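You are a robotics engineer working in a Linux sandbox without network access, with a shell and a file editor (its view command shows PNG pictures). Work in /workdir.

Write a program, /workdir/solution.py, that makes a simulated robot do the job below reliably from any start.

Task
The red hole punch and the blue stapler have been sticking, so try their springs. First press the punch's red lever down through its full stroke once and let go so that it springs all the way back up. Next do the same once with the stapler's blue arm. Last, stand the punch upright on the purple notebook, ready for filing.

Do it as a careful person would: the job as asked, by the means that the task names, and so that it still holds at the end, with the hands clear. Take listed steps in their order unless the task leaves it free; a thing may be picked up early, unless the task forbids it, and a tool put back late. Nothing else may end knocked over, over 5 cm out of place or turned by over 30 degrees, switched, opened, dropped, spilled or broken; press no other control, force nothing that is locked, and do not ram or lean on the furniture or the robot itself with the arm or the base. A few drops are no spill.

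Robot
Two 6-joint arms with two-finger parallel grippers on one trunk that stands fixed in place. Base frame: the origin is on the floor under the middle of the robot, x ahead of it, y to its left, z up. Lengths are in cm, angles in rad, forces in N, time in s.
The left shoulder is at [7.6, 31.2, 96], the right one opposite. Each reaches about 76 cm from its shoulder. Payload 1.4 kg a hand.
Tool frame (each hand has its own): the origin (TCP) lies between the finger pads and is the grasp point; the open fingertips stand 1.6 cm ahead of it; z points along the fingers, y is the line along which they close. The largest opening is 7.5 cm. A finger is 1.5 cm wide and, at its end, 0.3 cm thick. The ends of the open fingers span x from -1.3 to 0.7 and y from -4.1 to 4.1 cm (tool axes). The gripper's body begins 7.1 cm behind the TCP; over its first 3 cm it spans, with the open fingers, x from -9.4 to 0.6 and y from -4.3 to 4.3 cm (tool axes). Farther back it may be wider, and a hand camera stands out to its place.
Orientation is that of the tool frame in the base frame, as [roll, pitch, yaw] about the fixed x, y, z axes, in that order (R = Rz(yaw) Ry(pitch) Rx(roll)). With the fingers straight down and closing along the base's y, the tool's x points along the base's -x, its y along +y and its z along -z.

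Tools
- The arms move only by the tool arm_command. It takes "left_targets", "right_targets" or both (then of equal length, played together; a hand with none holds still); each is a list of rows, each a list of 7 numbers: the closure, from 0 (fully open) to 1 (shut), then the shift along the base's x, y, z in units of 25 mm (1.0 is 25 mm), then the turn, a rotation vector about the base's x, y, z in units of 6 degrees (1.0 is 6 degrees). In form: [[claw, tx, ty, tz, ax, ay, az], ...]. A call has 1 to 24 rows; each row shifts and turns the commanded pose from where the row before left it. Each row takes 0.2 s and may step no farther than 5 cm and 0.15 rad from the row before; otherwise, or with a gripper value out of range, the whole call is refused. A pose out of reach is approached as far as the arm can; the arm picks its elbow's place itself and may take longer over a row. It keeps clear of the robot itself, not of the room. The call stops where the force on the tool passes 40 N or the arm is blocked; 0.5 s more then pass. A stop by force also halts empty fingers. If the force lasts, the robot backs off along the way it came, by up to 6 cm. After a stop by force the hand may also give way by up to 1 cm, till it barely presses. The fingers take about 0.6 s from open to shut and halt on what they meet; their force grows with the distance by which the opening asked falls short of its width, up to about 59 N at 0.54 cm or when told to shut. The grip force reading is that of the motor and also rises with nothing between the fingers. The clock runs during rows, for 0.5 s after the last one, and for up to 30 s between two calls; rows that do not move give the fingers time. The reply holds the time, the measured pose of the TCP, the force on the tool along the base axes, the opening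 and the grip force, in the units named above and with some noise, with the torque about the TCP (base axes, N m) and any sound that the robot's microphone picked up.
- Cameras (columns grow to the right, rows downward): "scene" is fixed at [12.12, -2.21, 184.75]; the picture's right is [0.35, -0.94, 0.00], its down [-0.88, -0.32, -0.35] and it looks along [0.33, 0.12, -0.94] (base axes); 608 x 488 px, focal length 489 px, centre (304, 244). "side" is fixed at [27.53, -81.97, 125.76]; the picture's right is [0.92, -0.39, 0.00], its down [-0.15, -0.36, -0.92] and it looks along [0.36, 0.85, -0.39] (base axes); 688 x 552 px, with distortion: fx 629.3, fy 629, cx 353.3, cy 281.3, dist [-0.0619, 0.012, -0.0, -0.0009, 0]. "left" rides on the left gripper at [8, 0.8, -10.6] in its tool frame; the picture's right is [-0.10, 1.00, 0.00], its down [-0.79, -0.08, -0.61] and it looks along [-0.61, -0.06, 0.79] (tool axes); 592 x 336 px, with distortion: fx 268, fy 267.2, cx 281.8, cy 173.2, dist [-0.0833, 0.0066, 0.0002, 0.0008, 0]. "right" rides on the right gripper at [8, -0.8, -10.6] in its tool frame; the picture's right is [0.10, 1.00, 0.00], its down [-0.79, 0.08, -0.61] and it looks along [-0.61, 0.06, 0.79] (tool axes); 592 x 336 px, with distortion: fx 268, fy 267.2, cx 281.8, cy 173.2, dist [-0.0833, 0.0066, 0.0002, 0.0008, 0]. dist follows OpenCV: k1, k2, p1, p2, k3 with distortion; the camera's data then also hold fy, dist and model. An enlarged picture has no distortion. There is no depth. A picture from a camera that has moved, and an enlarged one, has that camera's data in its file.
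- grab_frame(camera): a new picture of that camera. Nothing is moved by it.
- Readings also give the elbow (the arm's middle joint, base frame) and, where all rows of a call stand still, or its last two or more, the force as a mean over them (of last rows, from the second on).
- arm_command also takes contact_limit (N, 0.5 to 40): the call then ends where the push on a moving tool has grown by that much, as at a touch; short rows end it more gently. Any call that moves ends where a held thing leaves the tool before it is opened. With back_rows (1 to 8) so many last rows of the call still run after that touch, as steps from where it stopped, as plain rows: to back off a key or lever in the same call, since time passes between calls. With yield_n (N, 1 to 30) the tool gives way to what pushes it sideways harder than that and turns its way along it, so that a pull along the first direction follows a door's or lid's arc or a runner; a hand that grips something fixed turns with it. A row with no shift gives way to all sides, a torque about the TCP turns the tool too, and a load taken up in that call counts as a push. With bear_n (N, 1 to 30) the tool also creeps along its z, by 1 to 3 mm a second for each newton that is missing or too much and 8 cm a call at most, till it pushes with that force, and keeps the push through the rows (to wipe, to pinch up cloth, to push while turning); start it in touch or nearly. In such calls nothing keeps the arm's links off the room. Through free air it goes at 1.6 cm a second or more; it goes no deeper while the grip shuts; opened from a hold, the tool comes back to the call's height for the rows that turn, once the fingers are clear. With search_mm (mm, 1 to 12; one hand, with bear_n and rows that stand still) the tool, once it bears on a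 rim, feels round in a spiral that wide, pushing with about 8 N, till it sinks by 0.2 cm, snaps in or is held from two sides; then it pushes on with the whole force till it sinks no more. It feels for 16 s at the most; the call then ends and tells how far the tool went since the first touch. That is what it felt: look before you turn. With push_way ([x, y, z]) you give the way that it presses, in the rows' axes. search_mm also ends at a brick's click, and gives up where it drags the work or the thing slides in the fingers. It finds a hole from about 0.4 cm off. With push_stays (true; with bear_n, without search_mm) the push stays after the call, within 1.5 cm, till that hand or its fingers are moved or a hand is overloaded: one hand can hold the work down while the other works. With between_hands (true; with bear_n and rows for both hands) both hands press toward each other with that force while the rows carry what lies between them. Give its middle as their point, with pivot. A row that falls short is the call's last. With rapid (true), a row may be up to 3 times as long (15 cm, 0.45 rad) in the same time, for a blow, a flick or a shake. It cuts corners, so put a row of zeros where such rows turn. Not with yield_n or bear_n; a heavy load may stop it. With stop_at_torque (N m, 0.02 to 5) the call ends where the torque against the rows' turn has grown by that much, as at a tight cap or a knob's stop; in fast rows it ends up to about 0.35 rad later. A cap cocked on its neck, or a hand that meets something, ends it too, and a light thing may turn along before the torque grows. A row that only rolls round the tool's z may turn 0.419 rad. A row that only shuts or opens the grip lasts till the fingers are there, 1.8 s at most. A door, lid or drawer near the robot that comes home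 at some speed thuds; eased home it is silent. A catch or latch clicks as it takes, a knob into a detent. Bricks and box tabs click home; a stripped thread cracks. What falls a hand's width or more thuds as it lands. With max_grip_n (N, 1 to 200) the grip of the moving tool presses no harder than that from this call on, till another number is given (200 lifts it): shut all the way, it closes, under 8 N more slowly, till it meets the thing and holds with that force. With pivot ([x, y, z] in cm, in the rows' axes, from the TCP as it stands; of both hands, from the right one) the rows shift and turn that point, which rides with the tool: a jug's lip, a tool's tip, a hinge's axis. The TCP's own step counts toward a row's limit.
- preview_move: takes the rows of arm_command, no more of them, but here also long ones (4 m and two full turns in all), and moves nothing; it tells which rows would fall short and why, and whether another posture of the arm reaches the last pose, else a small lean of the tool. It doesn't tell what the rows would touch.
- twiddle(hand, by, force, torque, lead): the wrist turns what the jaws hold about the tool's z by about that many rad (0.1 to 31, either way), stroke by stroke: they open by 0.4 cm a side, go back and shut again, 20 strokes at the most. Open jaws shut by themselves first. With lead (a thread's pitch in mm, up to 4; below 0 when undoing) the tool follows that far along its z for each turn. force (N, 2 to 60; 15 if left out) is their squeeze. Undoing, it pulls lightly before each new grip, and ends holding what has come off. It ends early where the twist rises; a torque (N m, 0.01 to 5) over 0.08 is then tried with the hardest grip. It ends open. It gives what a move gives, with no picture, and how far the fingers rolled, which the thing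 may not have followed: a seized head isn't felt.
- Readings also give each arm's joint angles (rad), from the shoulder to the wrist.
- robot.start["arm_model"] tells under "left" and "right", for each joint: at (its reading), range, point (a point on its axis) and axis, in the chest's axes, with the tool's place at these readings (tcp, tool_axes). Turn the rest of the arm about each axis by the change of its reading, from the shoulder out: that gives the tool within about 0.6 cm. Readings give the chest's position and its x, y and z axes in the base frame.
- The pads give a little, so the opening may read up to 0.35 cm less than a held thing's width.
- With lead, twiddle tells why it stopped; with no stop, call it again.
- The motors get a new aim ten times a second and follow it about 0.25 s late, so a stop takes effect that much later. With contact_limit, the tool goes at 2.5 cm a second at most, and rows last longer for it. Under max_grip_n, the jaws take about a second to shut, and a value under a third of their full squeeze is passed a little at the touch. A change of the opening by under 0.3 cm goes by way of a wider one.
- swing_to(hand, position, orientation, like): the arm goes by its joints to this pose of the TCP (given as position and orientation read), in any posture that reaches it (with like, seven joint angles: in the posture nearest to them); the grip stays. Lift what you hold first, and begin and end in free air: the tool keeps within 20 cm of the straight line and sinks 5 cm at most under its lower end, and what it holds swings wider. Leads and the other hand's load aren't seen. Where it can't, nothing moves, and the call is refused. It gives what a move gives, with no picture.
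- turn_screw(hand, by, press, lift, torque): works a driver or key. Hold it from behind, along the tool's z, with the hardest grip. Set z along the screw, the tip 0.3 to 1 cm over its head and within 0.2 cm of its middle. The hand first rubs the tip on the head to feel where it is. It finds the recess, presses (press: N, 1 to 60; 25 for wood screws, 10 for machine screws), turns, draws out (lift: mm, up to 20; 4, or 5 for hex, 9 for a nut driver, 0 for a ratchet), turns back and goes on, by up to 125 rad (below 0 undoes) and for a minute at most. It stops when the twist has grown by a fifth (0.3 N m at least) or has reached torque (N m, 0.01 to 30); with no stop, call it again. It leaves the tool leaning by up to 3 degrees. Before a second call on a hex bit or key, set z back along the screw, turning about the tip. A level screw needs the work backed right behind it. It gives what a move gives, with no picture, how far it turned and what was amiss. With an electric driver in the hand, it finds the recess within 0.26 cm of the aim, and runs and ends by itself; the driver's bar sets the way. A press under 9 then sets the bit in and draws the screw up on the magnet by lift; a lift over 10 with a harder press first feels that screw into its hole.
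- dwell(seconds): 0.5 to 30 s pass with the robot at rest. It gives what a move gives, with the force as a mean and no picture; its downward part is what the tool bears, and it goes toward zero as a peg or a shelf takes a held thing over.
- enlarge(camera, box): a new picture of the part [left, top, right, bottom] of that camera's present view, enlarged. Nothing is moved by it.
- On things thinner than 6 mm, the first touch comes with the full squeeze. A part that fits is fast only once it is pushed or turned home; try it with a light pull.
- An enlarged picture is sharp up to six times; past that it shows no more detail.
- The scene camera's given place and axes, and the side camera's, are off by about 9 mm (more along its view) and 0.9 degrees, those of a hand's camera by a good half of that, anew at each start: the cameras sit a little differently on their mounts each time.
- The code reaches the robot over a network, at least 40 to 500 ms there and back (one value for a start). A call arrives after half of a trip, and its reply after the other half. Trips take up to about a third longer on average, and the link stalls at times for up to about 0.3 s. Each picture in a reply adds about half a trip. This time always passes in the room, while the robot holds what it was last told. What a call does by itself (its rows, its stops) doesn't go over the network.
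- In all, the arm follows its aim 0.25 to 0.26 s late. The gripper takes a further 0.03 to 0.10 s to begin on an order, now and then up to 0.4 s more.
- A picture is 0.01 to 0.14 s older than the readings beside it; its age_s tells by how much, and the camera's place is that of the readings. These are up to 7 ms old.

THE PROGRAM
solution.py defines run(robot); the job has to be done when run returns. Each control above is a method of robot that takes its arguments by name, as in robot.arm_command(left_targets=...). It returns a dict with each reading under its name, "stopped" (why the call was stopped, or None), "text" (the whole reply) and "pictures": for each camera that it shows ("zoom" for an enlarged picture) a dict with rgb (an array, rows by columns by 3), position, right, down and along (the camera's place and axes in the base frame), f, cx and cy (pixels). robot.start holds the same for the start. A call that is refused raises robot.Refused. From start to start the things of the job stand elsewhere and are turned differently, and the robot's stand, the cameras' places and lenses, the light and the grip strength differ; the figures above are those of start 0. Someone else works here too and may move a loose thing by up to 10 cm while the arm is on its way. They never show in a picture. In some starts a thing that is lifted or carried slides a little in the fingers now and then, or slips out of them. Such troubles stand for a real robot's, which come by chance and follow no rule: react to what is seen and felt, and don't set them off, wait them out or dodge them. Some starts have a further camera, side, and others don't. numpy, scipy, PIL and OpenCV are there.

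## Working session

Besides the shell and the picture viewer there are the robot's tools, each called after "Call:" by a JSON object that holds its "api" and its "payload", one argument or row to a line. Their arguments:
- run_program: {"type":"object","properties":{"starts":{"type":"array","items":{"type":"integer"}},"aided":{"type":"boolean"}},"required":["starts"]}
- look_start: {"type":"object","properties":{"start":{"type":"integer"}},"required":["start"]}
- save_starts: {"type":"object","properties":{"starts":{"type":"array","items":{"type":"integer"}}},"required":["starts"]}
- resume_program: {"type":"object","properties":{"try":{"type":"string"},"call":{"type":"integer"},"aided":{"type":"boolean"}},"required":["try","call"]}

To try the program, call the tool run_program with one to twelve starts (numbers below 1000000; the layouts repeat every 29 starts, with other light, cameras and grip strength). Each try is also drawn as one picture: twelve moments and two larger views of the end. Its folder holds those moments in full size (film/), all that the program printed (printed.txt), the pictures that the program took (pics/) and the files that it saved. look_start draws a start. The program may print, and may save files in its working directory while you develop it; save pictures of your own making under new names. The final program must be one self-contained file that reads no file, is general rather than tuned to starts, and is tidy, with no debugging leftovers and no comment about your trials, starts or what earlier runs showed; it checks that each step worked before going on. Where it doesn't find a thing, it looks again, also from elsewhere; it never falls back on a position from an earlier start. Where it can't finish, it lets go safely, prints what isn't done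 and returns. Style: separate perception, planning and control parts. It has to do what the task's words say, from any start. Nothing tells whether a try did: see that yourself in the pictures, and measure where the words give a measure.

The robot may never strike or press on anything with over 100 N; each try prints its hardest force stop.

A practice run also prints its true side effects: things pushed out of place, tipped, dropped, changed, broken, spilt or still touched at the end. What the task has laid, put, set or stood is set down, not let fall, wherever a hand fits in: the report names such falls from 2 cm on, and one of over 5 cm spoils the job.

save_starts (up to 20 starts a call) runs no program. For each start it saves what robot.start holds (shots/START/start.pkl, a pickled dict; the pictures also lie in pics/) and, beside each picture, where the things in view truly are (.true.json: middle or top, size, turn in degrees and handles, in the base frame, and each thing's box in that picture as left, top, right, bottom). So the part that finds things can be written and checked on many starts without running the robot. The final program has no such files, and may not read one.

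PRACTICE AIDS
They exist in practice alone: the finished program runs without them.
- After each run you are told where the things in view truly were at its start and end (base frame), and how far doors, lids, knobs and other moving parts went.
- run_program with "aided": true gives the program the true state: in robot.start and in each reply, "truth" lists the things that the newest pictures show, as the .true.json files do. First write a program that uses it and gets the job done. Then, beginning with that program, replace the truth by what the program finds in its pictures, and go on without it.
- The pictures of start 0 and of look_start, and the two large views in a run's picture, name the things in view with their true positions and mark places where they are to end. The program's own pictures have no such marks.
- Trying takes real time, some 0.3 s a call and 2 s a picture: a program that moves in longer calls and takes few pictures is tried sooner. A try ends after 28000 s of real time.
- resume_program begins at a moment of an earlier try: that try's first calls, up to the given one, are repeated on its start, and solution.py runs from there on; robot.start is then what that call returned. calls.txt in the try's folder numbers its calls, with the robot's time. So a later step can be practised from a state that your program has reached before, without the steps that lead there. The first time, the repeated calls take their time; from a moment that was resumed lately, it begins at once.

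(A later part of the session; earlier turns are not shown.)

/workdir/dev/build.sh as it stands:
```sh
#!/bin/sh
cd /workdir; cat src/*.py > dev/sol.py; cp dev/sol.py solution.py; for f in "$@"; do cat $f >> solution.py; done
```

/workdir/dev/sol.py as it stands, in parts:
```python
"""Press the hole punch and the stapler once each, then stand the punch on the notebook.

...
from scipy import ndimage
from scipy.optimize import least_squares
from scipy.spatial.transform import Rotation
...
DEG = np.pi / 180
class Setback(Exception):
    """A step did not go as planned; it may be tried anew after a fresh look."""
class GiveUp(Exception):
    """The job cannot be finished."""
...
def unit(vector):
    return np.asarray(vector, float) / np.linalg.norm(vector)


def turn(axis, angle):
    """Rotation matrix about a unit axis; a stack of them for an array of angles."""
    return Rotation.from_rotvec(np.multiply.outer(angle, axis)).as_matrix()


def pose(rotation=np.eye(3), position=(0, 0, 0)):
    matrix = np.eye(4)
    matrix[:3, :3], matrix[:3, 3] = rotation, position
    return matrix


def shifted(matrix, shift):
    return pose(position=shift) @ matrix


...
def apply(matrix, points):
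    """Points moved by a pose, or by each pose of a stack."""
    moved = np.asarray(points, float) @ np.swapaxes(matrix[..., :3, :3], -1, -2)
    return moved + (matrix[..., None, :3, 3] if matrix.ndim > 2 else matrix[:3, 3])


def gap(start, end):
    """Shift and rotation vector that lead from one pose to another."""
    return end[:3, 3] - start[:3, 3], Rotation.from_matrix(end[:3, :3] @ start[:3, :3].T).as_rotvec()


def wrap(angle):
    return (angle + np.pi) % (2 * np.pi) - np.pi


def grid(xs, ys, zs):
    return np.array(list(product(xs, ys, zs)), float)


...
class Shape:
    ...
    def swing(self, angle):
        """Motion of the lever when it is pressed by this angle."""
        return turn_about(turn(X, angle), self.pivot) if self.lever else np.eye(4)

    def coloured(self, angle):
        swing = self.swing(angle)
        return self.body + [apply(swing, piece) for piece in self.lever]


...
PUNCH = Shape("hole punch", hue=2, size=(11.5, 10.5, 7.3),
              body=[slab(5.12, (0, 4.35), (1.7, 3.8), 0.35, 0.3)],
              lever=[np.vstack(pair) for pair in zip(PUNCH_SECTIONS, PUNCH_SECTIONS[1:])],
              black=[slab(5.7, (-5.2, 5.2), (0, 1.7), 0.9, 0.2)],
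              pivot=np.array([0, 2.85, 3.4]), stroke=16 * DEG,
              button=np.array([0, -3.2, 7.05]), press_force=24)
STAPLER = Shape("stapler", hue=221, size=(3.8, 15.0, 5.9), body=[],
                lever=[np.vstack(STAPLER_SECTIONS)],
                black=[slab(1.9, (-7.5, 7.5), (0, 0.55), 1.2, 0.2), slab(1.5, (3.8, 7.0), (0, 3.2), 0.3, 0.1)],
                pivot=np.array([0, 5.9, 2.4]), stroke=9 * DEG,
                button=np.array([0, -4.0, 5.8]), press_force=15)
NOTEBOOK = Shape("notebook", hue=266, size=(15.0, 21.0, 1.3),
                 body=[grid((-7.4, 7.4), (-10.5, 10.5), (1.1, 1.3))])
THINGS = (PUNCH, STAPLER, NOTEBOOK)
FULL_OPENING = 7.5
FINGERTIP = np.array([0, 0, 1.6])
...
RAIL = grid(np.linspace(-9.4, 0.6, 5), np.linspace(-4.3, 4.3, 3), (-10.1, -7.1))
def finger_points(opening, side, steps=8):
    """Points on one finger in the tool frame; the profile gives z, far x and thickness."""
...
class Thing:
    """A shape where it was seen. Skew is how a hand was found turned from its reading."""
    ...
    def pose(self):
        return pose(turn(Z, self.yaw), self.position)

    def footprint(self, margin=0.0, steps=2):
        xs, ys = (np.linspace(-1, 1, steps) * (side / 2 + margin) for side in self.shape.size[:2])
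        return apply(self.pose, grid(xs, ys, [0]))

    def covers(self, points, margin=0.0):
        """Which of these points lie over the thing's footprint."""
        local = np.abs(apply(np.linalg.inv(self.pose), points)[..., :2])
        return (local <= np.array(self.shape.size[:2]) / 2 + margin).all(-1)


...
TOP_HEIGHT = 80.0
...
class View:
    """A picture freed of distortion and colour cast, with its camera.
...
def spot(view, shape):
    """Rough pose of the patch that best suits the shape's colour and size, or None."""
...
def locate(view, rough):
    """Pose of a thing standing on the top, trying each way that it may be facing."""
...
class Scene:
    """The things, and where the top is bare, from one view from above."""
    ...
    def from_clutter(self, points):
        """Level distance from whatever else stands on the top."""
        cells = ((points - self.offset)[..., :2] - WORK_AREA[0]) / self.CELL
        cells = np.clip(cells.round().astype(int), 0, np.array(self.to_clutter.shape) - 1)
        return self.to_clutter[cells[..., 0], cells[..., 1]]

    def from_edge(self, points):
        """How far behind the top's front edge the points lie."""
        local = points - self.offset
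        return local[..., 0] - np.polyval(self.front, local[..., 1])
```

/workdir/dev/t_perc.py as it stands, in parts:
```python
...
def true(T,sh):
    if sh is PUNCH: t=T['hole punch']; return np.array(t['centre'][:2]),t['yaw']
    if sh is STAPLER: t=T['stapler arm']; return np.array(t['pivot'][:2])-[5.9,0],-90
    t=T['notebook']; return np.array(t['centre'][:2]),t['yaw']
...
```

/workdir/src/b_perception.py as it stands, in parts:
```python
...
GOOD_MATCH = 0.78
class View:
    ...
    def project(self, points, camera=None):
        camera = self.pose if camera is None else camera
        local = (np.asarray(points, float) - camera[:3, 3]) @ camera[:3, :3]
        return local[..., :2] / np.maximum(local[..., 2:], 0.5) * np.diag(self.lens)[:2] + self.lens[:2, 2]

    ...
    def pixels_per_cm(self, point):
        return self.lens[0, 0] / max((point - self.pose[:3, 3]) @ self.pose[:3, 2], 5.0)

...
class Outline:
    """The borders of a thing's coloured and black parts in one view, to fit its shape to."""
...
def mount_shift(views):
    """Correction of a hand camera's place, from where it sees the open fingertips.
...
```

View /workdir/dev/m1.png

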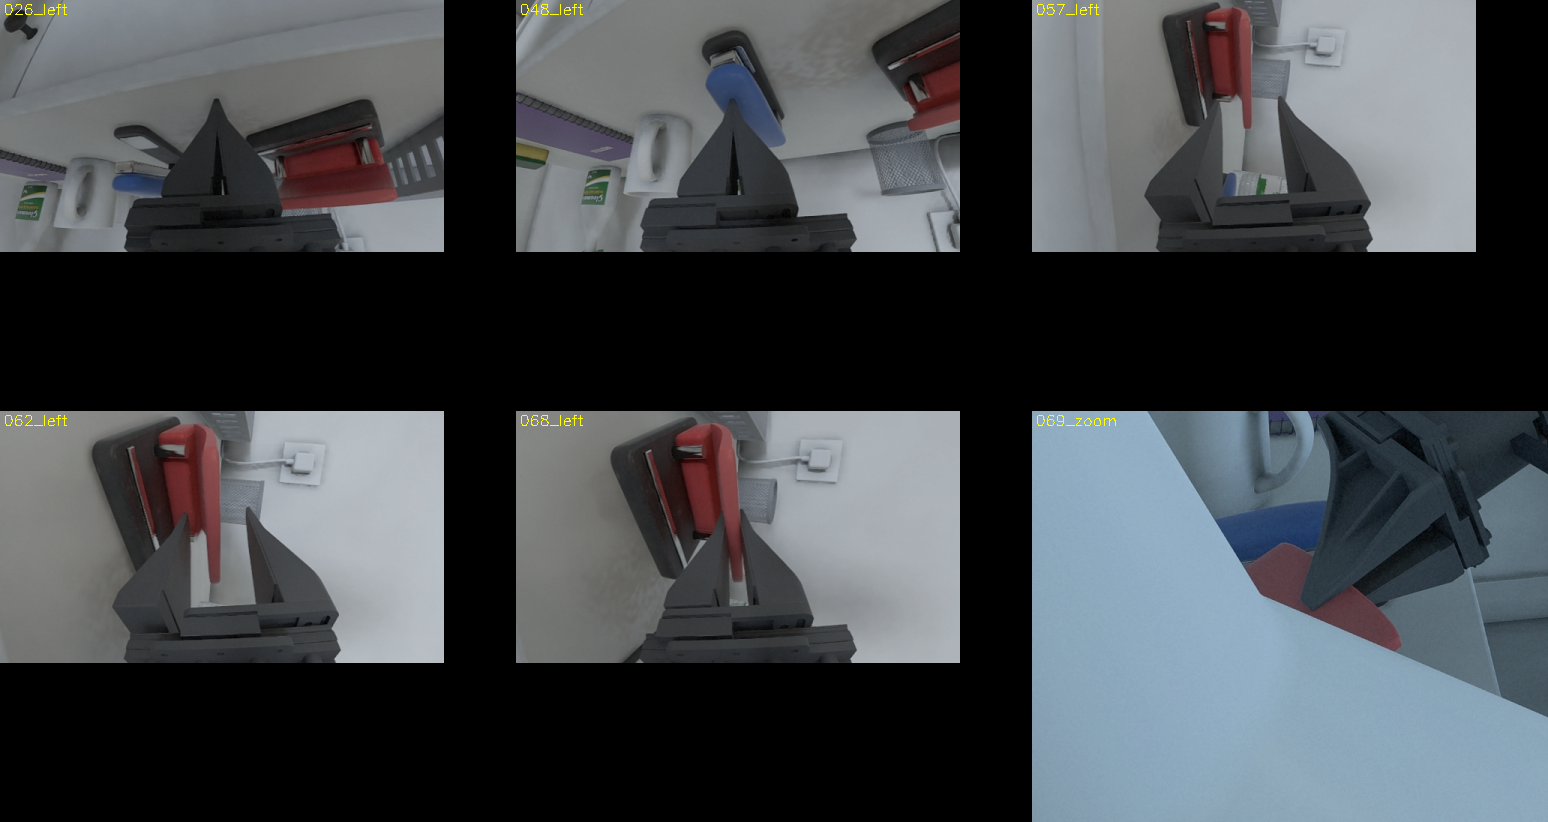

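```bash
cd /workdir && cat > src/c_planning.py <<'EOF'


# ============================================================================ planning

SIDES = ("left", "right")
CLUTTER_HEIGHTS = (10.5, 7.0)
PINCH_OPENING = 4.2
LEVER_SLOPE = 13 * DEG
STANDOFF = 6.5
HOVER = 9.0


def angle_about(axis, start, end):
    return np.arctan2(np.cross(start, end) @ axis, (start * end).sum(-1) - (start @ axis) * (end @ axis))


def pointing(azimuth, slope, roll=0.0):
    """Orientation of a hand that points this way and down by slope; unrolled, it closes level."""
    return turn(Z, azimuth) @ turn(Y, np.pi / 2 + slope) @ turn(Z, roll)


class Kinematics:
    """Closed-form inverse kinematics of one arm, from the robot's own model of it."""

    JOINTS = [0, 1, 3, 4, 5, 6]

    def __init__(self, start, side):
        model = start["arm_model"][side]
        chest = pose(np.transpose(start["chest axes"]), start["chest position"])
        self.angles, self.limits, points, axes = (np.array(model[key], float)[self.JOINTS]
                                                  for key in ("at", "range", "point", "axis"))
        self.points = apply(chest, points)
        self.axes = [chest[:3, :3] @ unit(axis) for axis in axes]
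        self.tool = chest @ pose(Rotation.from_matrix(np.transpose(model["tool_axes"])).as_matrix(), model["tcp"])
        self.wrist = self.points[5] + self.axes[5] * ((self.points[4] - self.points[5]) @ self.axes[5])

    def solve(self, tools):
        """Joint angles for a stack of poses, and the room left in cm (0.1 rad of a joint counts as 1)."""
        points, axes, across = self.points, self.axes, self.axes[1]
        motion = tools @ np.linalg.inv(self.tool)
        wrist = apply(motion, [self.wrist])[:, 0] - points[0]
        swivel = angle_about(axes[0], self.wrist - points[0], wrist)
        rest = turn(axes[0], -swivel) @ motion[:, :3, :3]
        aim = rest @ axes[5]
        yaw = np.arcsin(np.clip(aim @ across, -1, 1)) - np.arcsin(axes[5] @ across)
        yaw *= np.sign(np.cross(axes[4], axes[5]) @ across)
        pitch = angle_about(across, turn(axes[4], yaw) @ axes[5], aim)
        roll = angle_about(axes[5], axes[4], turn(axes[4], -yaw) @ turn(across, -pitch) @ rest @ axes[4])
        target = (turn(axes[0], -swivel) @ wrist[..., None])[..., 0] + points[0] - points[1]
        target -= turn(across, pitch) @ (self.wrist - points[3])
        upper, fore = points[2] - points[1], points[3] - points[2]
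        a, b, span = np.linalg.norm(upper), np.linalg.norm(fore), np.linalg.norm(target, axis=1)
        bent = angle_about(across, upper, fore)
        elbow = np.sign(bent) * np.arccos(np.clip((span ** 2 - a * a - b * b) / (2 * a * b), -1, 1)) - bent
        shoulder = angle_about(across, upper + turn(across, elbow) @ fore, target)
        changes = np.column_stack([swivel, shoulder, elbow, pitch - shoulder - elbow, yaw, roll])
        middle, half = self.limits.mean(1), np.ptp(self.limits, axis=1) / 2
        off_middle = wrap(self.angles + changes - middle)
        return middle + off_middle, np.minimum(10 * (half - np.abs(off_middle)).min(1), a + b - span)

    def bearing(self, point):
        """Azimuth of a point, seen from the arm's foot."""
        return np.arctan2(*(point - self.points[0])[1::-1])


def hand_points(opening):
    """Points all over the hand and its camera, in the tool frame."""
    motor = [[3.3 * np.cos(a) - 4.4, 3.3 * np.sin(a), z] for a in np.arange(8) * np.pi / 4 for z in range(-27, -11, 3)]
    camera = grid((3.5, 6.5, 9, 11.5), (-2.3, 2.3), (-14, -9.5))
    return np.vstack([finger_points(opening, -1), finger_points(opening, 1), RAIL, motor, camera])


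@dataclass(frozen=True, eq=False)
class Grasp:
    """A pinch of the punch's lever, in the punch's frame.

    Held is the hand's pose with the lever flat between the pads; entry may be steeper, to clear
    things nearby. Only a firm pinch, from the lever's front, is used for the way to the notebook.
    """
    held: np.ndarray
    entry: np.ndarray
    steepness: float
    firm: bool
    cost: float

    def backed(self, distance):
        return shifted(self.entry, -distance * self.held[:3, 2])


def lever_grasps():
    """Pinches all round the lever's edge that keep the open hand off the punch."""
    pieces = [ConvexHull(piece).equations for piece in PUNCH.coloured(0) + PUNCH.black]
    hand = hand_points(PINCH_OPENING)
    normal = turn(X, -LEVER_SLOPE) @ Z
    grasps = []
    for heading, steepness, roll in product(range(-150, 151, 15), (0, 10, 20, 30), (0, np.pi)):
        x = np.sign(heading) * np.interp(abs(heading), (0, 30, 45, 75), (0, 2.2, 3.3, 4.0))
        y = np.interp(abs(heading), (0, 45, 90), (-3.5, -3.3, -3.0))
        along = turn(normal, heading * DEG) @ np.cross(normal, X)
        flat = np.column_stack([np.cross(normal, along), normal, along])
        place = np.array([x, y, 6.78 - (y + 3.5) * np.tan(LEVER_SLOPE) - 0.005 * x * x])
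        entry = pose(flat @ turn(X, steepness * DEG) @ turn(Z, roll), place + 0.8 * np.sin(steepness * DEG) * Z)
        grasp = Grasp(pose(flat @ turn(Z, roll), place), entry, steepness * DEG, abs(heading) <= 60,
                      (heading / 60) ** 2 + (steepness / 12) ** 1.5)
        swept = np.vstack([apply(grasp.backed(distance), hand) for distance in (0, 1, 2, 4)])
        if min((swept @ planes[:, :3].T + planes[:, 3]).max(1).min() for planes in pieces) > 0.55:
            grasps.append(grasp)
    return grasps


@dataclass(frozen=True, eq=False)
class Transfer:
    """One lift of the punch: the arm, the pinch, and the punch's poses from lifted to set down."""
    side: str
    grasp: Grasp
    route: list
    final: bool


class Planner:
    """Chooses arms and hand poses that are within reach and clear of the scene."""

    def __init__(self, kinematics, grasps, scene, clutter_height):
        self.kinematics, self.grasps, self.scene, self.clutter_height = kinematics, grasps, scene, clutter_height
        self.pinching_hand = hand_points(PINCH_OPENING)
        self.punch_sole = grid(np.linspace(-5.6, 5.6, 5), np.linspace(-5.1, 5.1, 5), [0])

    def clearance(self, points, obstacles, top=True):
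        """For each set of points, its least distance from the clutter, these things and the top."""
        height = points[..., 2] - TOP_HEIGHT
        gaps = [np.maximum(height - self.clutter_height, self.scene.from_clutter(points))]
        if top:
            gaps.append(np.maximum(height, -self.scene.from_edge(points)))
        for shape in obstacles:
            local = apply(np.linalg.inv(self.scene[shape].pose), points)
            gaps.append((np.abs(local) - np.multiply(shape.size, (0.5, 0.5, 1))).max(-1))
        return np.min(gaps, 0).min(-1)

    def strain(self, side, tools, hand, obstacles=(STAPLER, NOTEBOOK)):
        """A cost for each pose that grows as reach or clearance run short; endless where they fail."""
        room = self.kinematics[side].solve(tools)[1]
        cost, reached = np.full(len(tools), np.inf), room > 1.0
        clear = self.clearance(apply(tools[reached], hand), obstacles)
        shortfall = np.maximum(3.5 - room[reached], 0) ** 2 / 2 + np.maximum(3.0 - clear, 0) ** 2 / 2
        cost[reached] = np.where(clear > 0.8, shortfall, np.inf)
        return cost

    def press(self, shape):
        """The arm, and its hand's orientation, for pressing a lever with the shut fingers."""
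        thing = self.scene[shape]
        bottom = apply(thing.pose @ shape.swing(shape.stroke), shape.button)
        hand = hand_points(0)
        hand = hand[hand[:, 2] < -4]
        options = []
        for side, slope, veer, roll in product(SIDES, range(70, 25, -5), (0, -20, 20), (0, -45, 45, -90, 90)):
            rotation = pointing(self.kinematics[side].bearing(bottom) + veer * DEG, slope * DEG, roll * DEG)
            low = pose(rotation, bottom - rotation @ FINGERTIP)
            cost = self.strain(side, np.array([low, shifted(low, (HOVER + 2) * Z)]), hand, THINGS).max()
            if self.kinematics[side].solve(shifted(low, -8 * Z)[None])[1] > 0:
                options.append((cost + ((70 - slope) / 10) ** 2 + abs(veer) / 20 + abs(roll) / 30, side, rotation))
        cost, side, rotation = min(options, key=lambda option: option[0], default=(np.inf, None, None))
        return (side, rotation) if np.isfinite(cost) else None

    def pinch_costs(self, side, grasp, places):
        """Cost of coming to the lever, or leaving it, with the punch at each of these poses."""
        costs = np.full(len(places), grasp.cost)
        standoff = places @ grasp.backed(STANDOFF)
        for tools in (places @ grasp.entry, standoff, shifted(standoff, HOVER * Z)):
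            left = np.isfinite(costs)
            if left.any():
                strain = grasp.cost + self.strain(side, tools[left], self.pinching_hand)
                costs[left] = np.maximum(costs[left], strain)
        return costs

    def notebook_places(self):
        """Poses of the punch wholly on the notebook, and their costs."""
        book = self.scene[NOTEBOOK]
        places, costs = [], []
        for x, y, yaw in product((-1, 0, 1), (-3, -1.5, 0, 1.5, 3), np.arange(36) * 10 * DEG):
            punch = Thing(PUNCH, apply(book.pose, (x, y, NOTEBOOK.size[2])), yaw)
            if book.covers(punch.footprint(-0.5)).all() and self.scene.from_edge(punch.position) > 4:
                places.append(punch.pose)
                costs.append((x * x + y * y / 3) / 2)
        return np.reshape(places, (-1, 4, 4)), np.array(costs)

    def bare_places(self):
        """Poses of the punch on the bare top around it, and their costs."""
        punch = self.scene[PUNCH]
        spots = (punch.position * (1, 1, 0) + grid(np.arange(-18, 9, 2), np.arange(-16, 17, 2), [TOP_HEIGHT]))
        front = min(self.scene[shape].footprint()[:, 0].min() for shape in THINGS)
        spots = spots[(self.scene.from_edge(spots) > 6) & (spots[:, 0] > front + 1)]
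        places = np.reshape([pose(turn(Z, yaw), spot) for spot in spots for yaw in np.arange(24) * 15 * DEG],
                            (-1, 4, 4))
        clear = self.clearance(apply(places, self.punch_sole), (STAPLER, NOTEBOOK), top=False)
        costs = (np.maximum(3.5 - clear, 0) ** 2 + np.maximum(8 - self.scene.from_edge(places[:, :3, 3]), 0) ** 2) / 3
        return places[clear > 1.5], costs[clear > 1.5]

    def route(self, side, grasp, goal):
        """The lowest clear way of the punch to the goal, bending no deeper than it; or None."""
        punch = self.scene[PUNCH]
        shift, rotation = gap(punch.pose, goal)
        shares = np.linspace(0, 1, 2 + int(np.linalg.norm(shift) / 4 + abs(rotation[2]) / 0.25))
        spots = punch.position + np.outer(shares, shift)
        spots[:, 0] = punch.position[0] + shift[0] * (np.minimum(2.5 * shares, 1) if shift[0] < 0 else shares)
        for lift in np.arange(3.5, self.clutter_height + 4, 1.5):
            spots[:, 2] = max(punch.position[2], goal[2, 3]) + lift
            way = np.array([pose(turn(Z, punch.yaw + share * rotation[2]), spot) for share, spot in zip(shares, spots)])
            tools = way @ grasp.held
            if (self.clearance(apply(way, self.punch_sole), (STAPLER, NOTEBOOK), top=False).min() > 1.4 + lift / 12
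                    and np.isfinite(self.strain(side, tools, self.pinching_hand)).all()):
                return [*way, goal]
        return None

    def first_with_route(self, options, final):
        """The cheapest of the options (cost, side, grasp, goal) that has a route, as a transfer."""
        for _, side, grasp, goal in sorted((each for each in options if each[0] < np.inf), key=lambda o: o[0])[:40]:
            route = self.route(side, grasp, goal)
            if route:
                return Transfer(side, grasp, route, final)
        return None

    def transfer(self):
        """The next lift: onto the notebook, or else to a place from which that can be done."""
        start = self.scene[PUNCH].pose
        books, book_costs = self.notebook_places()
        bare, bare_costs = self.bare_places()
        if not len(books):
            return None
        direct, picks, onward = [], [], np.full(len(bare), np.inf)
        for side, grasp in product(SIDES, self.grasps):
            level = replace(grasp, entry=grasp.held, cost=0.0)
            pick = self.pinch_costs(side, grasp, start[None])[0]
            if pick < np.inf:
                picks.append((pick, side, grasp, level))
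            if grasp.firm and (pick < np.inf or not grasp.steepness):
                ends = book_costs + self.pinch_costs(side, level, books)
                direct.append((pick + ends.min(), side, grasp, books[ends.argmin()]))
                if not grasp.steepness:
                    onward = np.minimum(onward, ends.min() + self.pinch_costs(side, grasp, bare))
        ready = np.flatnonzero(onward < np.inf)
        for k in np.flatnonzero(onward == np.inf) if len(ready) else ():
            onward[k] = 12 + np.min(onward[ready] + 4 * self.effort(bare[k], bare[ready]))
        staged = []
        for pick, side, grasp, level in sorted(picks, key=lambda each: each[0])[:30]:
            costs = pick + bare_costs + self.effort(start, bare) + self.pinch_costs(side, level, bare) + onward
            staged += [(costs[k], side, grasp, bare[k]) for k in np.argsort(costs)[:4]]
        bar = 3 + min((option[0] for option in staged), default=np.inf)
        return (self.first_with_route([option for option in direct if option[0] < bar], True)
                or self.first_with_route(staged, False) or self.first_with_route(direct, True))

    @staticmethod
    def effort(start, goals):
        """A cost for shifting and turning the punch from one pose to each of the others."""
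        turned = np.abs(angle_about(Z, start[:3, 0], goals[:, :3, 0]))
        return np.linalg.norm(goals[:, :3, 3] - start[:3, 3], axis=1) / 20 + turned / 2
EOF
sed -i 's/^from scipy.optimize import least_squares/from scipy.optimize import least_squares\nfrom scipy.spatial import ConvexHull/' src/a_head.py
cat > dev/t_plan.py <<'EOF'
import sys,pickle,json,glob,time; sys.path.insert(0,'dev')
from sol import *
np.set_printoptions(precision=1,suppress=True,linewidth=200)
GR=lever_grasps()
def gname(g):
    a=g.held[:3,2]; return f"d{np.degrees(np.arctan2(-a[0],a[1])):.0f}/m{g.steepness/DEG:.0f}/{'u' if g.held[2,1]>0 else 'n'}"
def scene_of(i):
    s=pickle.load(open(f'shots/{i}/start.pkl','rb')); T={a['name']:a for a in json.load(open(f'shots/{i}/pics/000_scene.true.json'))['things']}
    v=View(s['pictures']['scene']); th=[locate(v,spot(v,sh)) for sh in THINGS]; S=Scene(v,th)
    S.offset=np.r_[np.array(T['hole punch']['centre'][:2])-th[0].position[:2],0]
    return {sd:Kinematics(s,sd) for sd in SIDES},S
def chain(K,S):
    out=[]
    for k in range(4):
        t=None
        for H in CLUTTER_HEIGHTS:
            t=Planner(K,GR,S,H).transfer()
            if t: break
        if not t: out.append('NONE'); break
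        g=t.route[-1]; yaw=np.arctan2(g[1,0],g[0,0])
        out.append(f"{t.side[0]} {gname(t.grasp)}{'' if H>10 else ' LOW'} ->{g[:2,3]} b{wrap(yaw+np.pi/2)/DEG:.0f} h{t.route[0][2,3]-80:.0f}")
        if t.final: break
        S.things[PUNCH]=Thing(PUNCH,g[:3,3]-S.offset,yaw)
    return ' | '.join(out)
if __name__=='__main__':
    print(len(GR),' '.join(gname(g) for g in GR if g.held[0,3]>=0))
    for i in range(15):
        K,S=scene_of(i); t0=time.time(); P=Planner(K,GR,S,10.5); o=[]
        for sh in (PUNCH,STAPLER):
            r=P.press(sh); o.append(r and f"{r[0][0]}{np.degrees(np.arcsin(-r[1][2,2])):.0f}/{np.degrees(np.arcsin(r[1][2,1])):.0f}")
        t1=time.time(); p=S[PUNCH]
        print(i,*o,p.position[:2],f'b{wrap(p.yaw+np.pi/2)/DEG:.0f}:',chain(K,S),f'{t1-t0:.1f}s {time.time()-t1:.1f}s')
EOF
sh dev/build.sh; python3 dev/t_plan.py
```

```text
124 d-0/m0/u d-0/m0/n d-0/m10/u d-0/m10/n d-0/m20/u d-0/m20/n d-0/m30/u d-0/m30/n d15/m0/u d15/m0/n d15/m10/u d15/m10/n d15/m20/u d15/m20/n d15/m30/u d31/m0/u d31/m0/n d31/m10/u d31/m10/n d31/m20/u d31/m20/n d31/m30/u d31/m30/n d46/m0/u d46/m0/n d46/m10/u d46/m10/n d46/m20/u d46/m20/n d46/m30/u d46/m30/n d61/m0/u d61/m0/n d61/m10/u d61/m10/n d61/m20/u d61/m20/n d61/m30/u d61/m30/n d75/m0/u d75/m0/n d75/m10/u d75/m10/n d75/m20/u d75/m20/n d75/m30/u d75/m30/n d90/m0/u d90/m0/n d90/m10/u d90/m10/n d90/m20/u d90/m20/n d90/m30/u d90/m30/n d105/m0/n d105/m10/n d105/m20/n d105/m30/n d119/m0/n d119/m10/n d119/m20/n d119/m30/n d134/m0/n d134/m10/n d134/m20/n
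0 l70/0 l60/-21 [56.6 20.1] b-31: l d15/m20/n LOW ->[62.6 24.1] b0 h4 | l d15/m10/n LOW ->[64.6 24.1] b0 h4 | l d15/m10/n LOW ->[64.6 24.1] b0 h4 | l d15/m10/n LOW ->[64.6 24.1] b0 h4 0.7s 12.0s
1 l50/0 l60/0 [62.6 21.5] b98: r d-75/m10/n ->[52.6 21.5] b90 h4 | r d-46/m0/n ->[ 59.6 -22.1] b30 h14 0.7s 3.5s
2 l50/-40 l55/0 [66.7 22.7] b-133: NONE 0.7s 3.1s
3 l70/0 l60/0 [53.4 26.9] b-58: l d46/m10/n ->[ 56.5 -21.1] b-90 h14 0.6s 1.9s
4 l60/0 l60/0 [56.1 25.2] b99: r d-46/m10/n ->[ 57.5 -21.4] b20 h14 0.7s 1.8s
5 l60/0 l55/0 [61.5 31.5] b-62: l d46/m0/n ->[ 60.6 -16.9] b-90 h14 0.7s 2.1s
6 l70/0 l60/0 [52.  19.6] b87: r d-31/m10/n ->[ 58.9 -23.8] b10 h14 0.7s 1.5s
7 l55/35 l50/0 [69.2 24.6] b-25: l d46/m0/n ->[59.2 18.6] b-15 h14 | r d31/m0/n ->[ 66.  -27.1] b-40 h14 0.7s 3.6s
8 l60/0 l60/0 [63.4 27.3] b28: l d-15/m0/u ->[ 54.8 -22.1] b-20 h14 0.8s 2.0s
9 l60/0 l55/0 [60.9 27. ] b31: l d-15/m0/u ->[ 59.1 -19. ] b-30 h14 0.6s 2.0s
10 l55/-35 l55/0 [66.7 17.7] b83: r d-61/m10/n ->[ 59.8 -24.6] b30 h14 0.7s 1.5s
11 l65/0 l55/0 [59.  24.9] b-19: l d-0/m0/n ->[ 62.3 -21.9] b-20 h14 0.7s 1.9s
12 l70/0 l60/0 [51.4 24.4] b-102: NONE 0.7s 2.5s
13 l70/0 l60/0 [54.3 20.7] b18: r d-0/m0/n ->[ 58.  -19.3] b-30 h14 0.6s 1.8s
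14 l65/0 l60/0 [58.4 28.5] b67: l d-46/m0/u ->[ 57.9 -20.4] b10 h14 0.8s 2.2s
```

```bash
cd /workdir && cat > src/d_control.py <<'EOF'


# ============================================================================ control

ROW_SHIFT, ROW_TURN, MOST_ROWS = 2.5, 6 * DEG, 24
SAFE_HEIGHT = TOP_HEIGHT + 18
HELD_WIDTHS = (0.3, 1.6)


class Rig:
    """The robot and its newest readings."""

    def __init__(self, robot):
        self.robot, self.readings = robot, robot.start

    def call(self, control, **arguments):
        try:
            self.readings = getattr(self.robot, control)(**arguments)
        except self.robot.Refused as refusal:
            raise Setback(f"{control} was refused: {refusal}") from None
        return self.readings

    def picture(self, camera):
        return self.call("grab_frame", camera=camera)["pictures"][camera]

    def enlarged(self, camera, view, point, radius):
        """A closer picture of what lies round a point of this view."""
        size = np.array(view.hidden.shape[::-1])
        half = radius * view.pixels_per_cm(point)
        middle = np.clip(view.project(point), half, size - half)
        box = np.r_[middle - half, middle + half].round().astype(int).tolist()
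        return self.call("enlarge", camera=camera, box=box)["pictures"]["zoom"]


class Arm:
    """One arm with its gripper and camera. Its joints are soft, so moves go by the readings."""

    def __init__(self, rig, side):
        self.rig, self.side = rig, side
        self.kinematics = Kinematics(rig.readings, side)
        self.closure = 0.0
        self.skew = np.zeros(3)
        self.mount = np.zeros(3)
        self.open_views = [View(rig.readings["pictures"][side], self.pose, FULL_OPENING)]
        self.parked = False

    def reading(self, name):
        return np.array(self.rig.readings[f"{self.side}_{name}"])

    @property
    def pose(self):
        return pose(Rotation.from_euler("xyz", self.reading("orientation")).as_matrix(), self.reading("position"))

    @property
    def opening(self):
        return float(self.reading("gripper_width"))

    @property
    def force(self):
        return self.reading("mean force" if f"{self.side}_mean force" in self.rig.readings else "wrist_force")

    @property
    def holds(self):
        return self.closure == 1 and HELD_WIDTHS[0] < self.opening < HELD_WIDTHS[1]

    def look(self):
        """A view from the hand's camera; open fingers in it also tell how the camera is mounted."""
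        picture = self.rig.picture(self.side)
        if self.opening > FULL_OPENING - 0.1:
            self.open_views.append(View(picture, self.pose, FULL_OPENING))
            mount = mount_shift(self.open_views)
            self.mount = self.mount if mount is None else mount
        return View(picture, self.pose, self.opening, self.mount)

    def rows(self, shift, rotation=np.zeros(3), pace=3.0):
        count = int(np.ceil(max(np.linalg.norm(shift) / pace, np.linalg.norm(rotation) / 0.11, 1)))
        return [[self.closure, *(shift / count / ROW_SHIFT), *(rotation / count / ROW_TURN)]] * count

    def play(self, rows):
        self.parked = False
        for first in range(0, len(rows), MOST_ROWS):
            targets = np.array(rows[first:first + MOST_ROWS], float).tolist()
            stopped = self.rig.call("arm_command", **{f"{self.side}_targets": targets})["stopped"]
            if stopped:
                raise Setback(f"the {self.side} arm stopped: {stopped}")

    def nudge(self, shift, pace=3.0):
        """Shift the command, and rest long enough for a steady force reading."""
        self.play(self.rows(np.asarray(shift, float), pace=pace) + self.rows(np.zeros(3)) * 2)

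    def corrected(self, goal):
        """The reading at which the hand truly has this pose."""
        return pose(Rotation.from_rotvec(-self.skew).as_matrix() @ goal[:3, :3], goal[:3, 3])

    def follow(self, goals, pace=3.0):
        stations = [self.pose] + [self.corrected(goal) for goal in goals]
        self.play([row for leg in zip(stations, stations[1:]) for row in self.rows(*gap(*leg), pace)])

    def move(self, goal, within=0.3, pace=3.0):
        """Go straight to a pose, and make up for what friction and sag leave over."""
        for _ in range(4):
            self.follow([goal], pace)
            shift, rotation = gap(self.pose, self.corrected(goal))
            if np.linalg.norm(shift) < within and np.linalg.norm(rotation) < within / 8:
                return
            if np.linalg.norm(shift) > 5:
                break
        if np.linalg.norm(shift) > within + 0.8:
            raise Setback(f"the {self.side} hand did not get where it was sent")

    def swing(self, goal):
        """Go by the joints to a pose in free air."""
        self.parked, self.skew = False, np.zeros(3)
        angles = self.kinematics.solve(goal[None])[0][0]
        stopped = self.rig.call("swing_to", hand=self.side, position=goal[:3, 3].tolist(),
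                                orientation=Rotation.from_matrix(goal[:3, :3]).as_euler("xyz").tolist(),
                                like=np.insert(angles, 2, 0).tolist())["stopped"]
        if stopped:
            raise Setback(f"the {self.side} arm stopped: {stopped}")

    def set_opening(self, opening, stages=1):
        rows = []
        for self.closure in np.linspace(self.closure, 1 - opening / FULL_OPENING, stages + 1)[1:]:
            rows += self.rows(np.zeros(3))
        self.play(rows + self.rows(np.zeros(3)) * 2)

    def rise(self, height):
        """Go straight up to at least this height, however hard the hand was pressing."""
        for _ in range(4):
            missing = height - self.pose[2, 3]
            if missing > 0:
                self.nudge((missing + 1.5 + max(self.force[2], 0) / 4) * Z)

    def park(self, back=0.0):
        """Take the hand out of the way, and out of the scene camera's view of the top."""
        if not self.parked or back:
            self.rise(SAFE_HEIGHT - 3)
            outward = np.sign(self.kinematics.points[0, 1]) * (48 + back)
            self.swing(pose(pointing(0, np.pi / 2), (24 - back, outward, TOP_HEIGHT + 24)))
            self.parked = True

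    def bear_down(self, thing):
        """Push a lever down in small steps, along its arc, till it stands firm."""
        shape = thing.shape
        top, bottom = (apply(thing.pose @ shape.swing(angle), shape.button) for angle in (0, shape.stroke))
        sideways = np.zeros(3)
        for _ in range(32):
            tip = apply(self.pose, FINGERTIP)
            aim = top + (bottom - top) * np.clip((top[2] - tip[2] + 0.3) / (top[2] - bottom[2]), 0, 1)
            if self.force[2] < 7:
                sideways = 0.7 * (aim - tip)
            else:
                sideways = 0.06 * self.force
            self.nudge([*np.clip(sideways[:2], -0.5, 0.5), -0.9])
            now = apply(self.pose, FINGERTIP)
            if now[2] < bottom[2] - 1.8:
                raise Setback(f"the fingers missed the {shape.name}")
            if self.force[2] > shape.press_force + (0 if tip[2] - now[2] < 0.18 else 10):
                return
        raise Setback(f"the {shape.name} never stood firm")

    def lower(self, height):
        """Lower what the hand holds till something takes its weight, expected with the hand at this height."""
        self.nudge(-0.8 * Z)
        free = self.force[2]
        for _ in range(16):
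            self.nudge(-0.7 * Z)
            above, borne = self.pose[2, 3] - height, self.force[2] - free
            if borne > (4.0 if above < 1.0 else 8.0) or above < -1.5:
                break
        return above

    def let_go(self):
        """Open slowly and draw the fingers back off the lever."""
        self.set_opening(PINCH_OPENING, stages=5)
        self.nudge(-STANDOFF * self.pose[:3, 2], pace=1.5)
EOF
cat > src/e_task.py <<'EOF'


# ============================================================================ the job

ATTEMPTS = 6


class Job:
    """The steps of the job, each with its looks before and its checks after."""

    def __init__(self, robot):
        self.rig = Rig(robot)
        self.arms = {side: Arm(self.rig, side) for side in SIDES}
        self.fixed_cameras = [name for name in ("scene", "side") if name in robot.start["pictures"]]
        self.grasps = lever_grasps()
        self.offsets = []
        self.scene = None

    # ---------------------------------------------------------------- looking

    def park(self, back=0.0):
        for arm in self.arms.values():
            arm.park(back)

    def viewpoints(self):
        """Views of the top, as (fixed camera or None, view), from one place after another."""
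        for back in (0.0, 8.0):
            self.park(back)
            for camera in self.fixed_cameras:
                yield camera, View(self.rig.picture(camera))
        for arm in self.arms.values():
            arm.swing(pose(pointing(0, 65 * DEG), (36, 0.6 * arm.kinematics.points[0, 1], TOP_HEIGHT + 22)))
            view = arm.look()
            arm.park()
            yield None, view

    def survey(self, focus):
        """Find the three things afresh, the one in focus from an enlarged picture."""
        found, overview = {}, None
        for camera, view in self.viewpoints():
            overview = view if camera == "scene" else overview
            for shape in set(THINGS) - set(found):
                rough = spot(view, shape)
                if rough is None:
                    continue
                closer = view
                if camera and shape is focus:
                    closer = View(self.rig.enlarged(camera, view, rough.position + 3 * Z, 14))
                thing = locate(closer, rough)
                if thing.match > GOOD_MATCH:
                    found[shape] = thing
            if len(found) == len(THINGS):
                self.scene = Scene(overview, list(found.values()))
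                self.scene.offset = np.median(self.offsets, 0) if self.offsets else np.zeros(3)
                return self.scene
        raise GiveUp("cannot find the " + " or the ".join(shape.name for shape in THINGS if shape not in found))

    def sight(self, arm, thing, doubt):
        """The thing as the hand's camera shows it; a setback if it is not about where expected."""
        found = Outline(arm.look(), thing.shape, thing.position).fit(
            replace(thing, skew=arm.skew), (doubt, 0.6, 5 * DEG, 1e-4, 3 * DEG))
        if found.match < GOOD_MATCH - 0.1:
            raise Setback(f"the {thing.shape.name} is not to be seen where it was")
        if np.linalg.norm(found.position - thing.position) > 1.5 + doubt or abs(wrap(found.yaw - thing.yaw)) > 15 * DEG:
            raise Setback(f"the {thing.shape.name} has been moved")
        arm.skew = found.skew
        return found

    def first_sight(self, arm, shape):
        """The first close look at a thing, which also tells how far off the scene camera is."""
        found = self.sight(arm, self.scene[shape], 3.0)
        self.offsets.append((found.position - self.scene.things[shape].position) * (1, 1, 0))
        return found

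    def plan(self, choose, failure):
        """A plan that takes the clutter to be high or, failing that, low."""
        kinematics = {side: arm.kinematics for side, arm in self.arms.items()}
        for height in CLUTTER_HEIGHTS:
            chosen = choose(Planner(kinematics, self.grasps, self.scene, height))
            if chosen:
                return chosen
        raise Setback(failure)

    # ---------------------------------------------------------------- pressing

    def lever_angle(self, arm, thing, guess):
        found = Outline(arm.look(), thing.shape, thing.position).fit(
            replace(thing, angle=guess, skew=arm.skew), (0.5, 0.3, 3 * DEG, thing.shape.stroke, 2 * DEG))
        return found.angle

    def press(self, shape):
        """Press a lever through its stroke once, and let it spring back."""
        thing = self.survey(shape)[shape]
        side, rotation = self.plan(lambda planner: planner.press(shape), f"cannot reach the {shape.name}")
        arm = self.arms[side]

        def above(height):
            return pose(rotation, apply(thing.pose, shape.button) + height * Z - rotation @ FINGERTIP)

        arm.swing(above(HOVER + 2))
        thing = self.first_sight(arm, shape)
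        arm.set_opening(0)
        arm.move(above(4.0), within=1.0)
        thing = self.sight(arm, thing, 1.0)
        arm.move(above(1.8))
        try:
            arm.bear_down(thing)
            pressed = self.lever_angle(arm, thing, shape.stroke / 2)
        finally:
            arm.rise(above(2.5)[2, 3])
        released = self.lever_angle(arm, thing, shape.stroke / 2)
        print(f"{shape.name}: pressed to {pressed / DEG:.0f} degrees, back at {released / DEG:.0f}")

    # ---------------------------------------------------------------- carrying

    def pinch(self, arm, grasp):
        """Close the hand on the punch's lever."""
        punch = self.scene[PUNCH]
        arm.swing(shifted(punch.pose @ grasp.backed(STANDOFF), HOVER * Z))
        punch = self.first_sight(arm, PUNCH)
        arm.set_opening(PINCH_OPENING)
        arm.move(punch.pose @ grasp.backed(STANDOFF), within=0.8)
        punch = self.sight(arm, punch, 1.0)
        arm.move(punch.pose @ grasp.backed(3.8))
        punch = self.sight(arm, punch, 0.6)
        try:
            arm.move(punch.pose @ grasp.entry, pace=1.2)
            arm.set_opening(0, stages=3)
            if not arm.holds:
                raise Setback("the fingers did not close on the lever")
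        except Setback:
            arm.let_go()
            raise
        return punch

    def carry(self, transfer):
        """Lift the punch, take it along its route and set it down."""
        arm, grasp = self.arms[transfer.side], transfer.grasp
        punch = self.pinch(arm, grasp)
        route = [place @ grasp.held for place in transfer.route]
        origin = punch.pose @ grasp.held
        try:
            if grasp.steepness:
                arm.nudge((2 + 9 * np.sin(grasp.steepness)) * Z, pace=1.5)
            arm.move(shifted(origin, (route[0][2, 3] - origin[2, 3]) * Z), within=1.0, pace=2.0)
            if not arm.holds:
                raise Setback("the punch slipped out of the fingers")
            arm.follow(route[1:-1], pace=2.5)
            arm.look()
            arm.move(shifted(route[-1], 3.0 * Z), within=0.6, pace=2.0)
            arm.look()
            arm.lower(route[-1][2, 3])
        finally:
            arm.let_go()

    def shelved(self):
        """Whether the punch stands on the notebook."""
        scene = self.survey(PUNCH)
        return scene[NOTEBOOK].covers(scene[PUNCH].position, -3.0)

    def shelve(self):
        """Bring the punch onto the notebook, in as many lifts as its place and facing call for."""
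        for _ in range(ATTEMPTS):
            if self.shelved():
                return
            self.carry(self.plan(Planner.transfer, "there is no clear way to take hold of the punch"))
        raise Setback("the punch is not on the notebook yet")

    def persist(self, step, *arguments):
        """Do a step, trying anew after each setback."""
        for attempt in range(1, ATTEMPTS + 1):
            try:
                return step(*arguments)
            except Setback as setback:
                if attempt == ATTEMPTS:
                    raise GiveUp(str(setback)) from None
                print(f"Trying again: {setback}")


def run(robot):
    job = Job(robot)
    steps = [("press the punch's lever", job.press, PUNCH), ("press the stapler's arm", job.press, STAPLER),
             ("stand the punch on the notebook", job.shelve)]
    for index, (_, *step) in enumerate(steps):
        try:
            job.persist(*step)
        except GiveUp as reason:
            print(f"Not done ({reason}): " + "; ".join(name for name, *_ in steps[index:]))
            return
    print("Done.")
EOF
cat > dev/dbg.py <<'EOF'


# ---- development hooks
import pickle, traceback
np.set_printoptions(precision=2, suppress=True, linewidth=220)
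_D = {'n': 0, 'fits': [], 'truth': {}, 'scenes': [], 'start': None}
def log(*a):
    with open('log.txt', 'a') as f: print(*a, file=f)
_print = print
def print(*a, **k):
    _print(*a, **k)
    if 'file' not in k: _print('>>>', *a, file=open('log.txt', 'a'))
def _tr():
    T = _D['truth']; o = []
    if 'hole punch' in T: t = T['hole punch']; o.append(f"P{t['centre']} y{t['yaw']:.0f} t{t['tilt']}")
    for n in ('hole punch lever', 'stapler arm'):
        if n in T: o.append(str(T[n]['now']))
    return ' '.join(o)
_call = Rig.call
def call(self, control, **kw):
    _D['n'] += 1
    r = _call(self, control, **kw)
    _D['truth'].update({t['name']: t for t in r.get('truth', [])})
    if r.get('pictures'): _D['pic'] = list(r['pictures'].values())[0]
    if control in ('arm_command', 'swing_to'):
        sd = kw.get('hand') or ('left' if 'left_targets' in kw else 'right')
        d = np.sum(kw[sd + '_targets'], 0)[1:4] * 2.5 if control == 'arm_command' else 'swing'
        log(' ', _D['n'], sd[0], d, '->', np.array(r[sd + '_position']), 'F', np.array(r.get(sd + '_mean force', r[sd + '_wrist_force'])).round(1), 'w', r[sd + '_gripper_width'], _tr(), r['stopped'] or '')
    return r
Rig.call = call
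_vinit = View.__init__
def vinit(self, picture, tool=None, opening=0.0, shift=(0, 0, 0)):
    _vinit(self, picture, tool, opening, shift); self.args = (picture, tool, opening, np.array(shift))
View.__init__ = vinit
def _true(sh):
    T = _D['truth']
    try:
        if sh is PUNCH: t = T['hole punch']; return np.r_[t['centre'][:2], t['foot_top_z'][0]], t['yaw']
        if sh is STAPLER:
            t = T['stapler arm']; a = np.array(t['axis']); y = np.array([-a[1], a[0], 0]); return np.r_[(np.array(t['pivot']) - 5.9 * y)[:2], 80], np.degrees(np.arctan2(a[1], a[0]))
        t = T['notebook']; return np.r_[t['centre'][:2], 80], t['yaw']
    except KeyError: return None
_fit = Outline.fit
def fit(self, guess, spread):
    f = _fit(self, guess, spread)
    if self.view.tool is not None:
        t = _true(f.shape)
        log('FIT', _D['n'], f.shape.name, f.position, f'yaw {f.yaw/DEG:.1f} ang {f.angle/DEG:.1f} skew', f.skew / DEG, f'm {f.match:.2f} c {f.cost:.0f} mount', self.view.args[3], 'd', f.position - guess.position, *(('ERR', f.position - t[0], round(wrap(f.yaw - t[1] * DEG) / DEG, 1)) if t else ()))
        _D['fits'].append(dict(n=_D['n'], name=f.shape.name, guess=(guess.position, guess.yaw, guess.angle, guess.skew), spread=spread, found=(f.position, f.yaw, f.angle, f.skew), true=t, truth=dict(_D['truth'])))
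    return f
Outline.fit = fit
_look = Arm.look
def look(self):
    v = _look(self); _D.setdefault('views', {})[_D['n']] = v.args; return v
Arm.look = look
_survey = Job.survey
def survey(self, *a):
    s = _survey(self, *a)
    log('SURVEY', _D['n'], *[f'{sh.name} {s[sh].position} y{s[sh].yaw/DEG:.0f} m{s[sh].match:.2f};' for sh in s.things], 'off', s.offset, 'front', s.front)
    return s
Job.survey = survey
_sinit = Scene.__init__
def sinit(self, view, things):
    _sinit(self, view, things); _D['scenes'].append((view.args[0], [(t.shape.name, t.position, t.yaw) for t in things], dict(_D['truth'])))
Scene.__init__ = sinit
def gname(g):
    a = g.held[:3, 2]; return f"d{np.degrees(np.arctan2(-a[0],a[1])):.0f}/m{g.steepness/DEG:.0f}/{'u' if g.held[2,1]>0 else 'n'}"
_plan = Job.plan
def plan(self, *a):
    t = _plan(self, *a)
    if isinstance(t, Transfer):
        g = t.route[-1]; log('PLAN', t.side, gname(t.grasp), 'final' if t.final else 'stage', g[:3, 3], f'yaw {np.degrees(np.arctan2(g[1,0],g[0,0])):.0f} h {t.route[0][2,3]-80:.1f}')
    else: log('PLAN', t[0], f'slope {np.degrees(np.arcsin(-t[1][2,2])):.0f} y_z {t[1][2,1]:.2f}')
    return t
Job.plan = plan
_run = run
def run(robot):
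    _D['truth'].update({t['name']: t for t in robot.start.get('truth', [])})
    _D['start'] = {k: v for k, v in robot.start.items()}
    try: _run(robot)
    except Exception: log(traceback.format_exc()); raise
    finally: _D.pop('pic', None); pickle.dump(_D, open('dump.pkl', 'wb'))
EOF
cat > dev/only_survey.py <<'EOF'


def _run(robot):
    job = Job(robot); job.survey(None)
EOF
sh dev/build.sh dev/dbg.py dev/only_survey.py; python3 -c "import solution"
```

```text
(no output)
```

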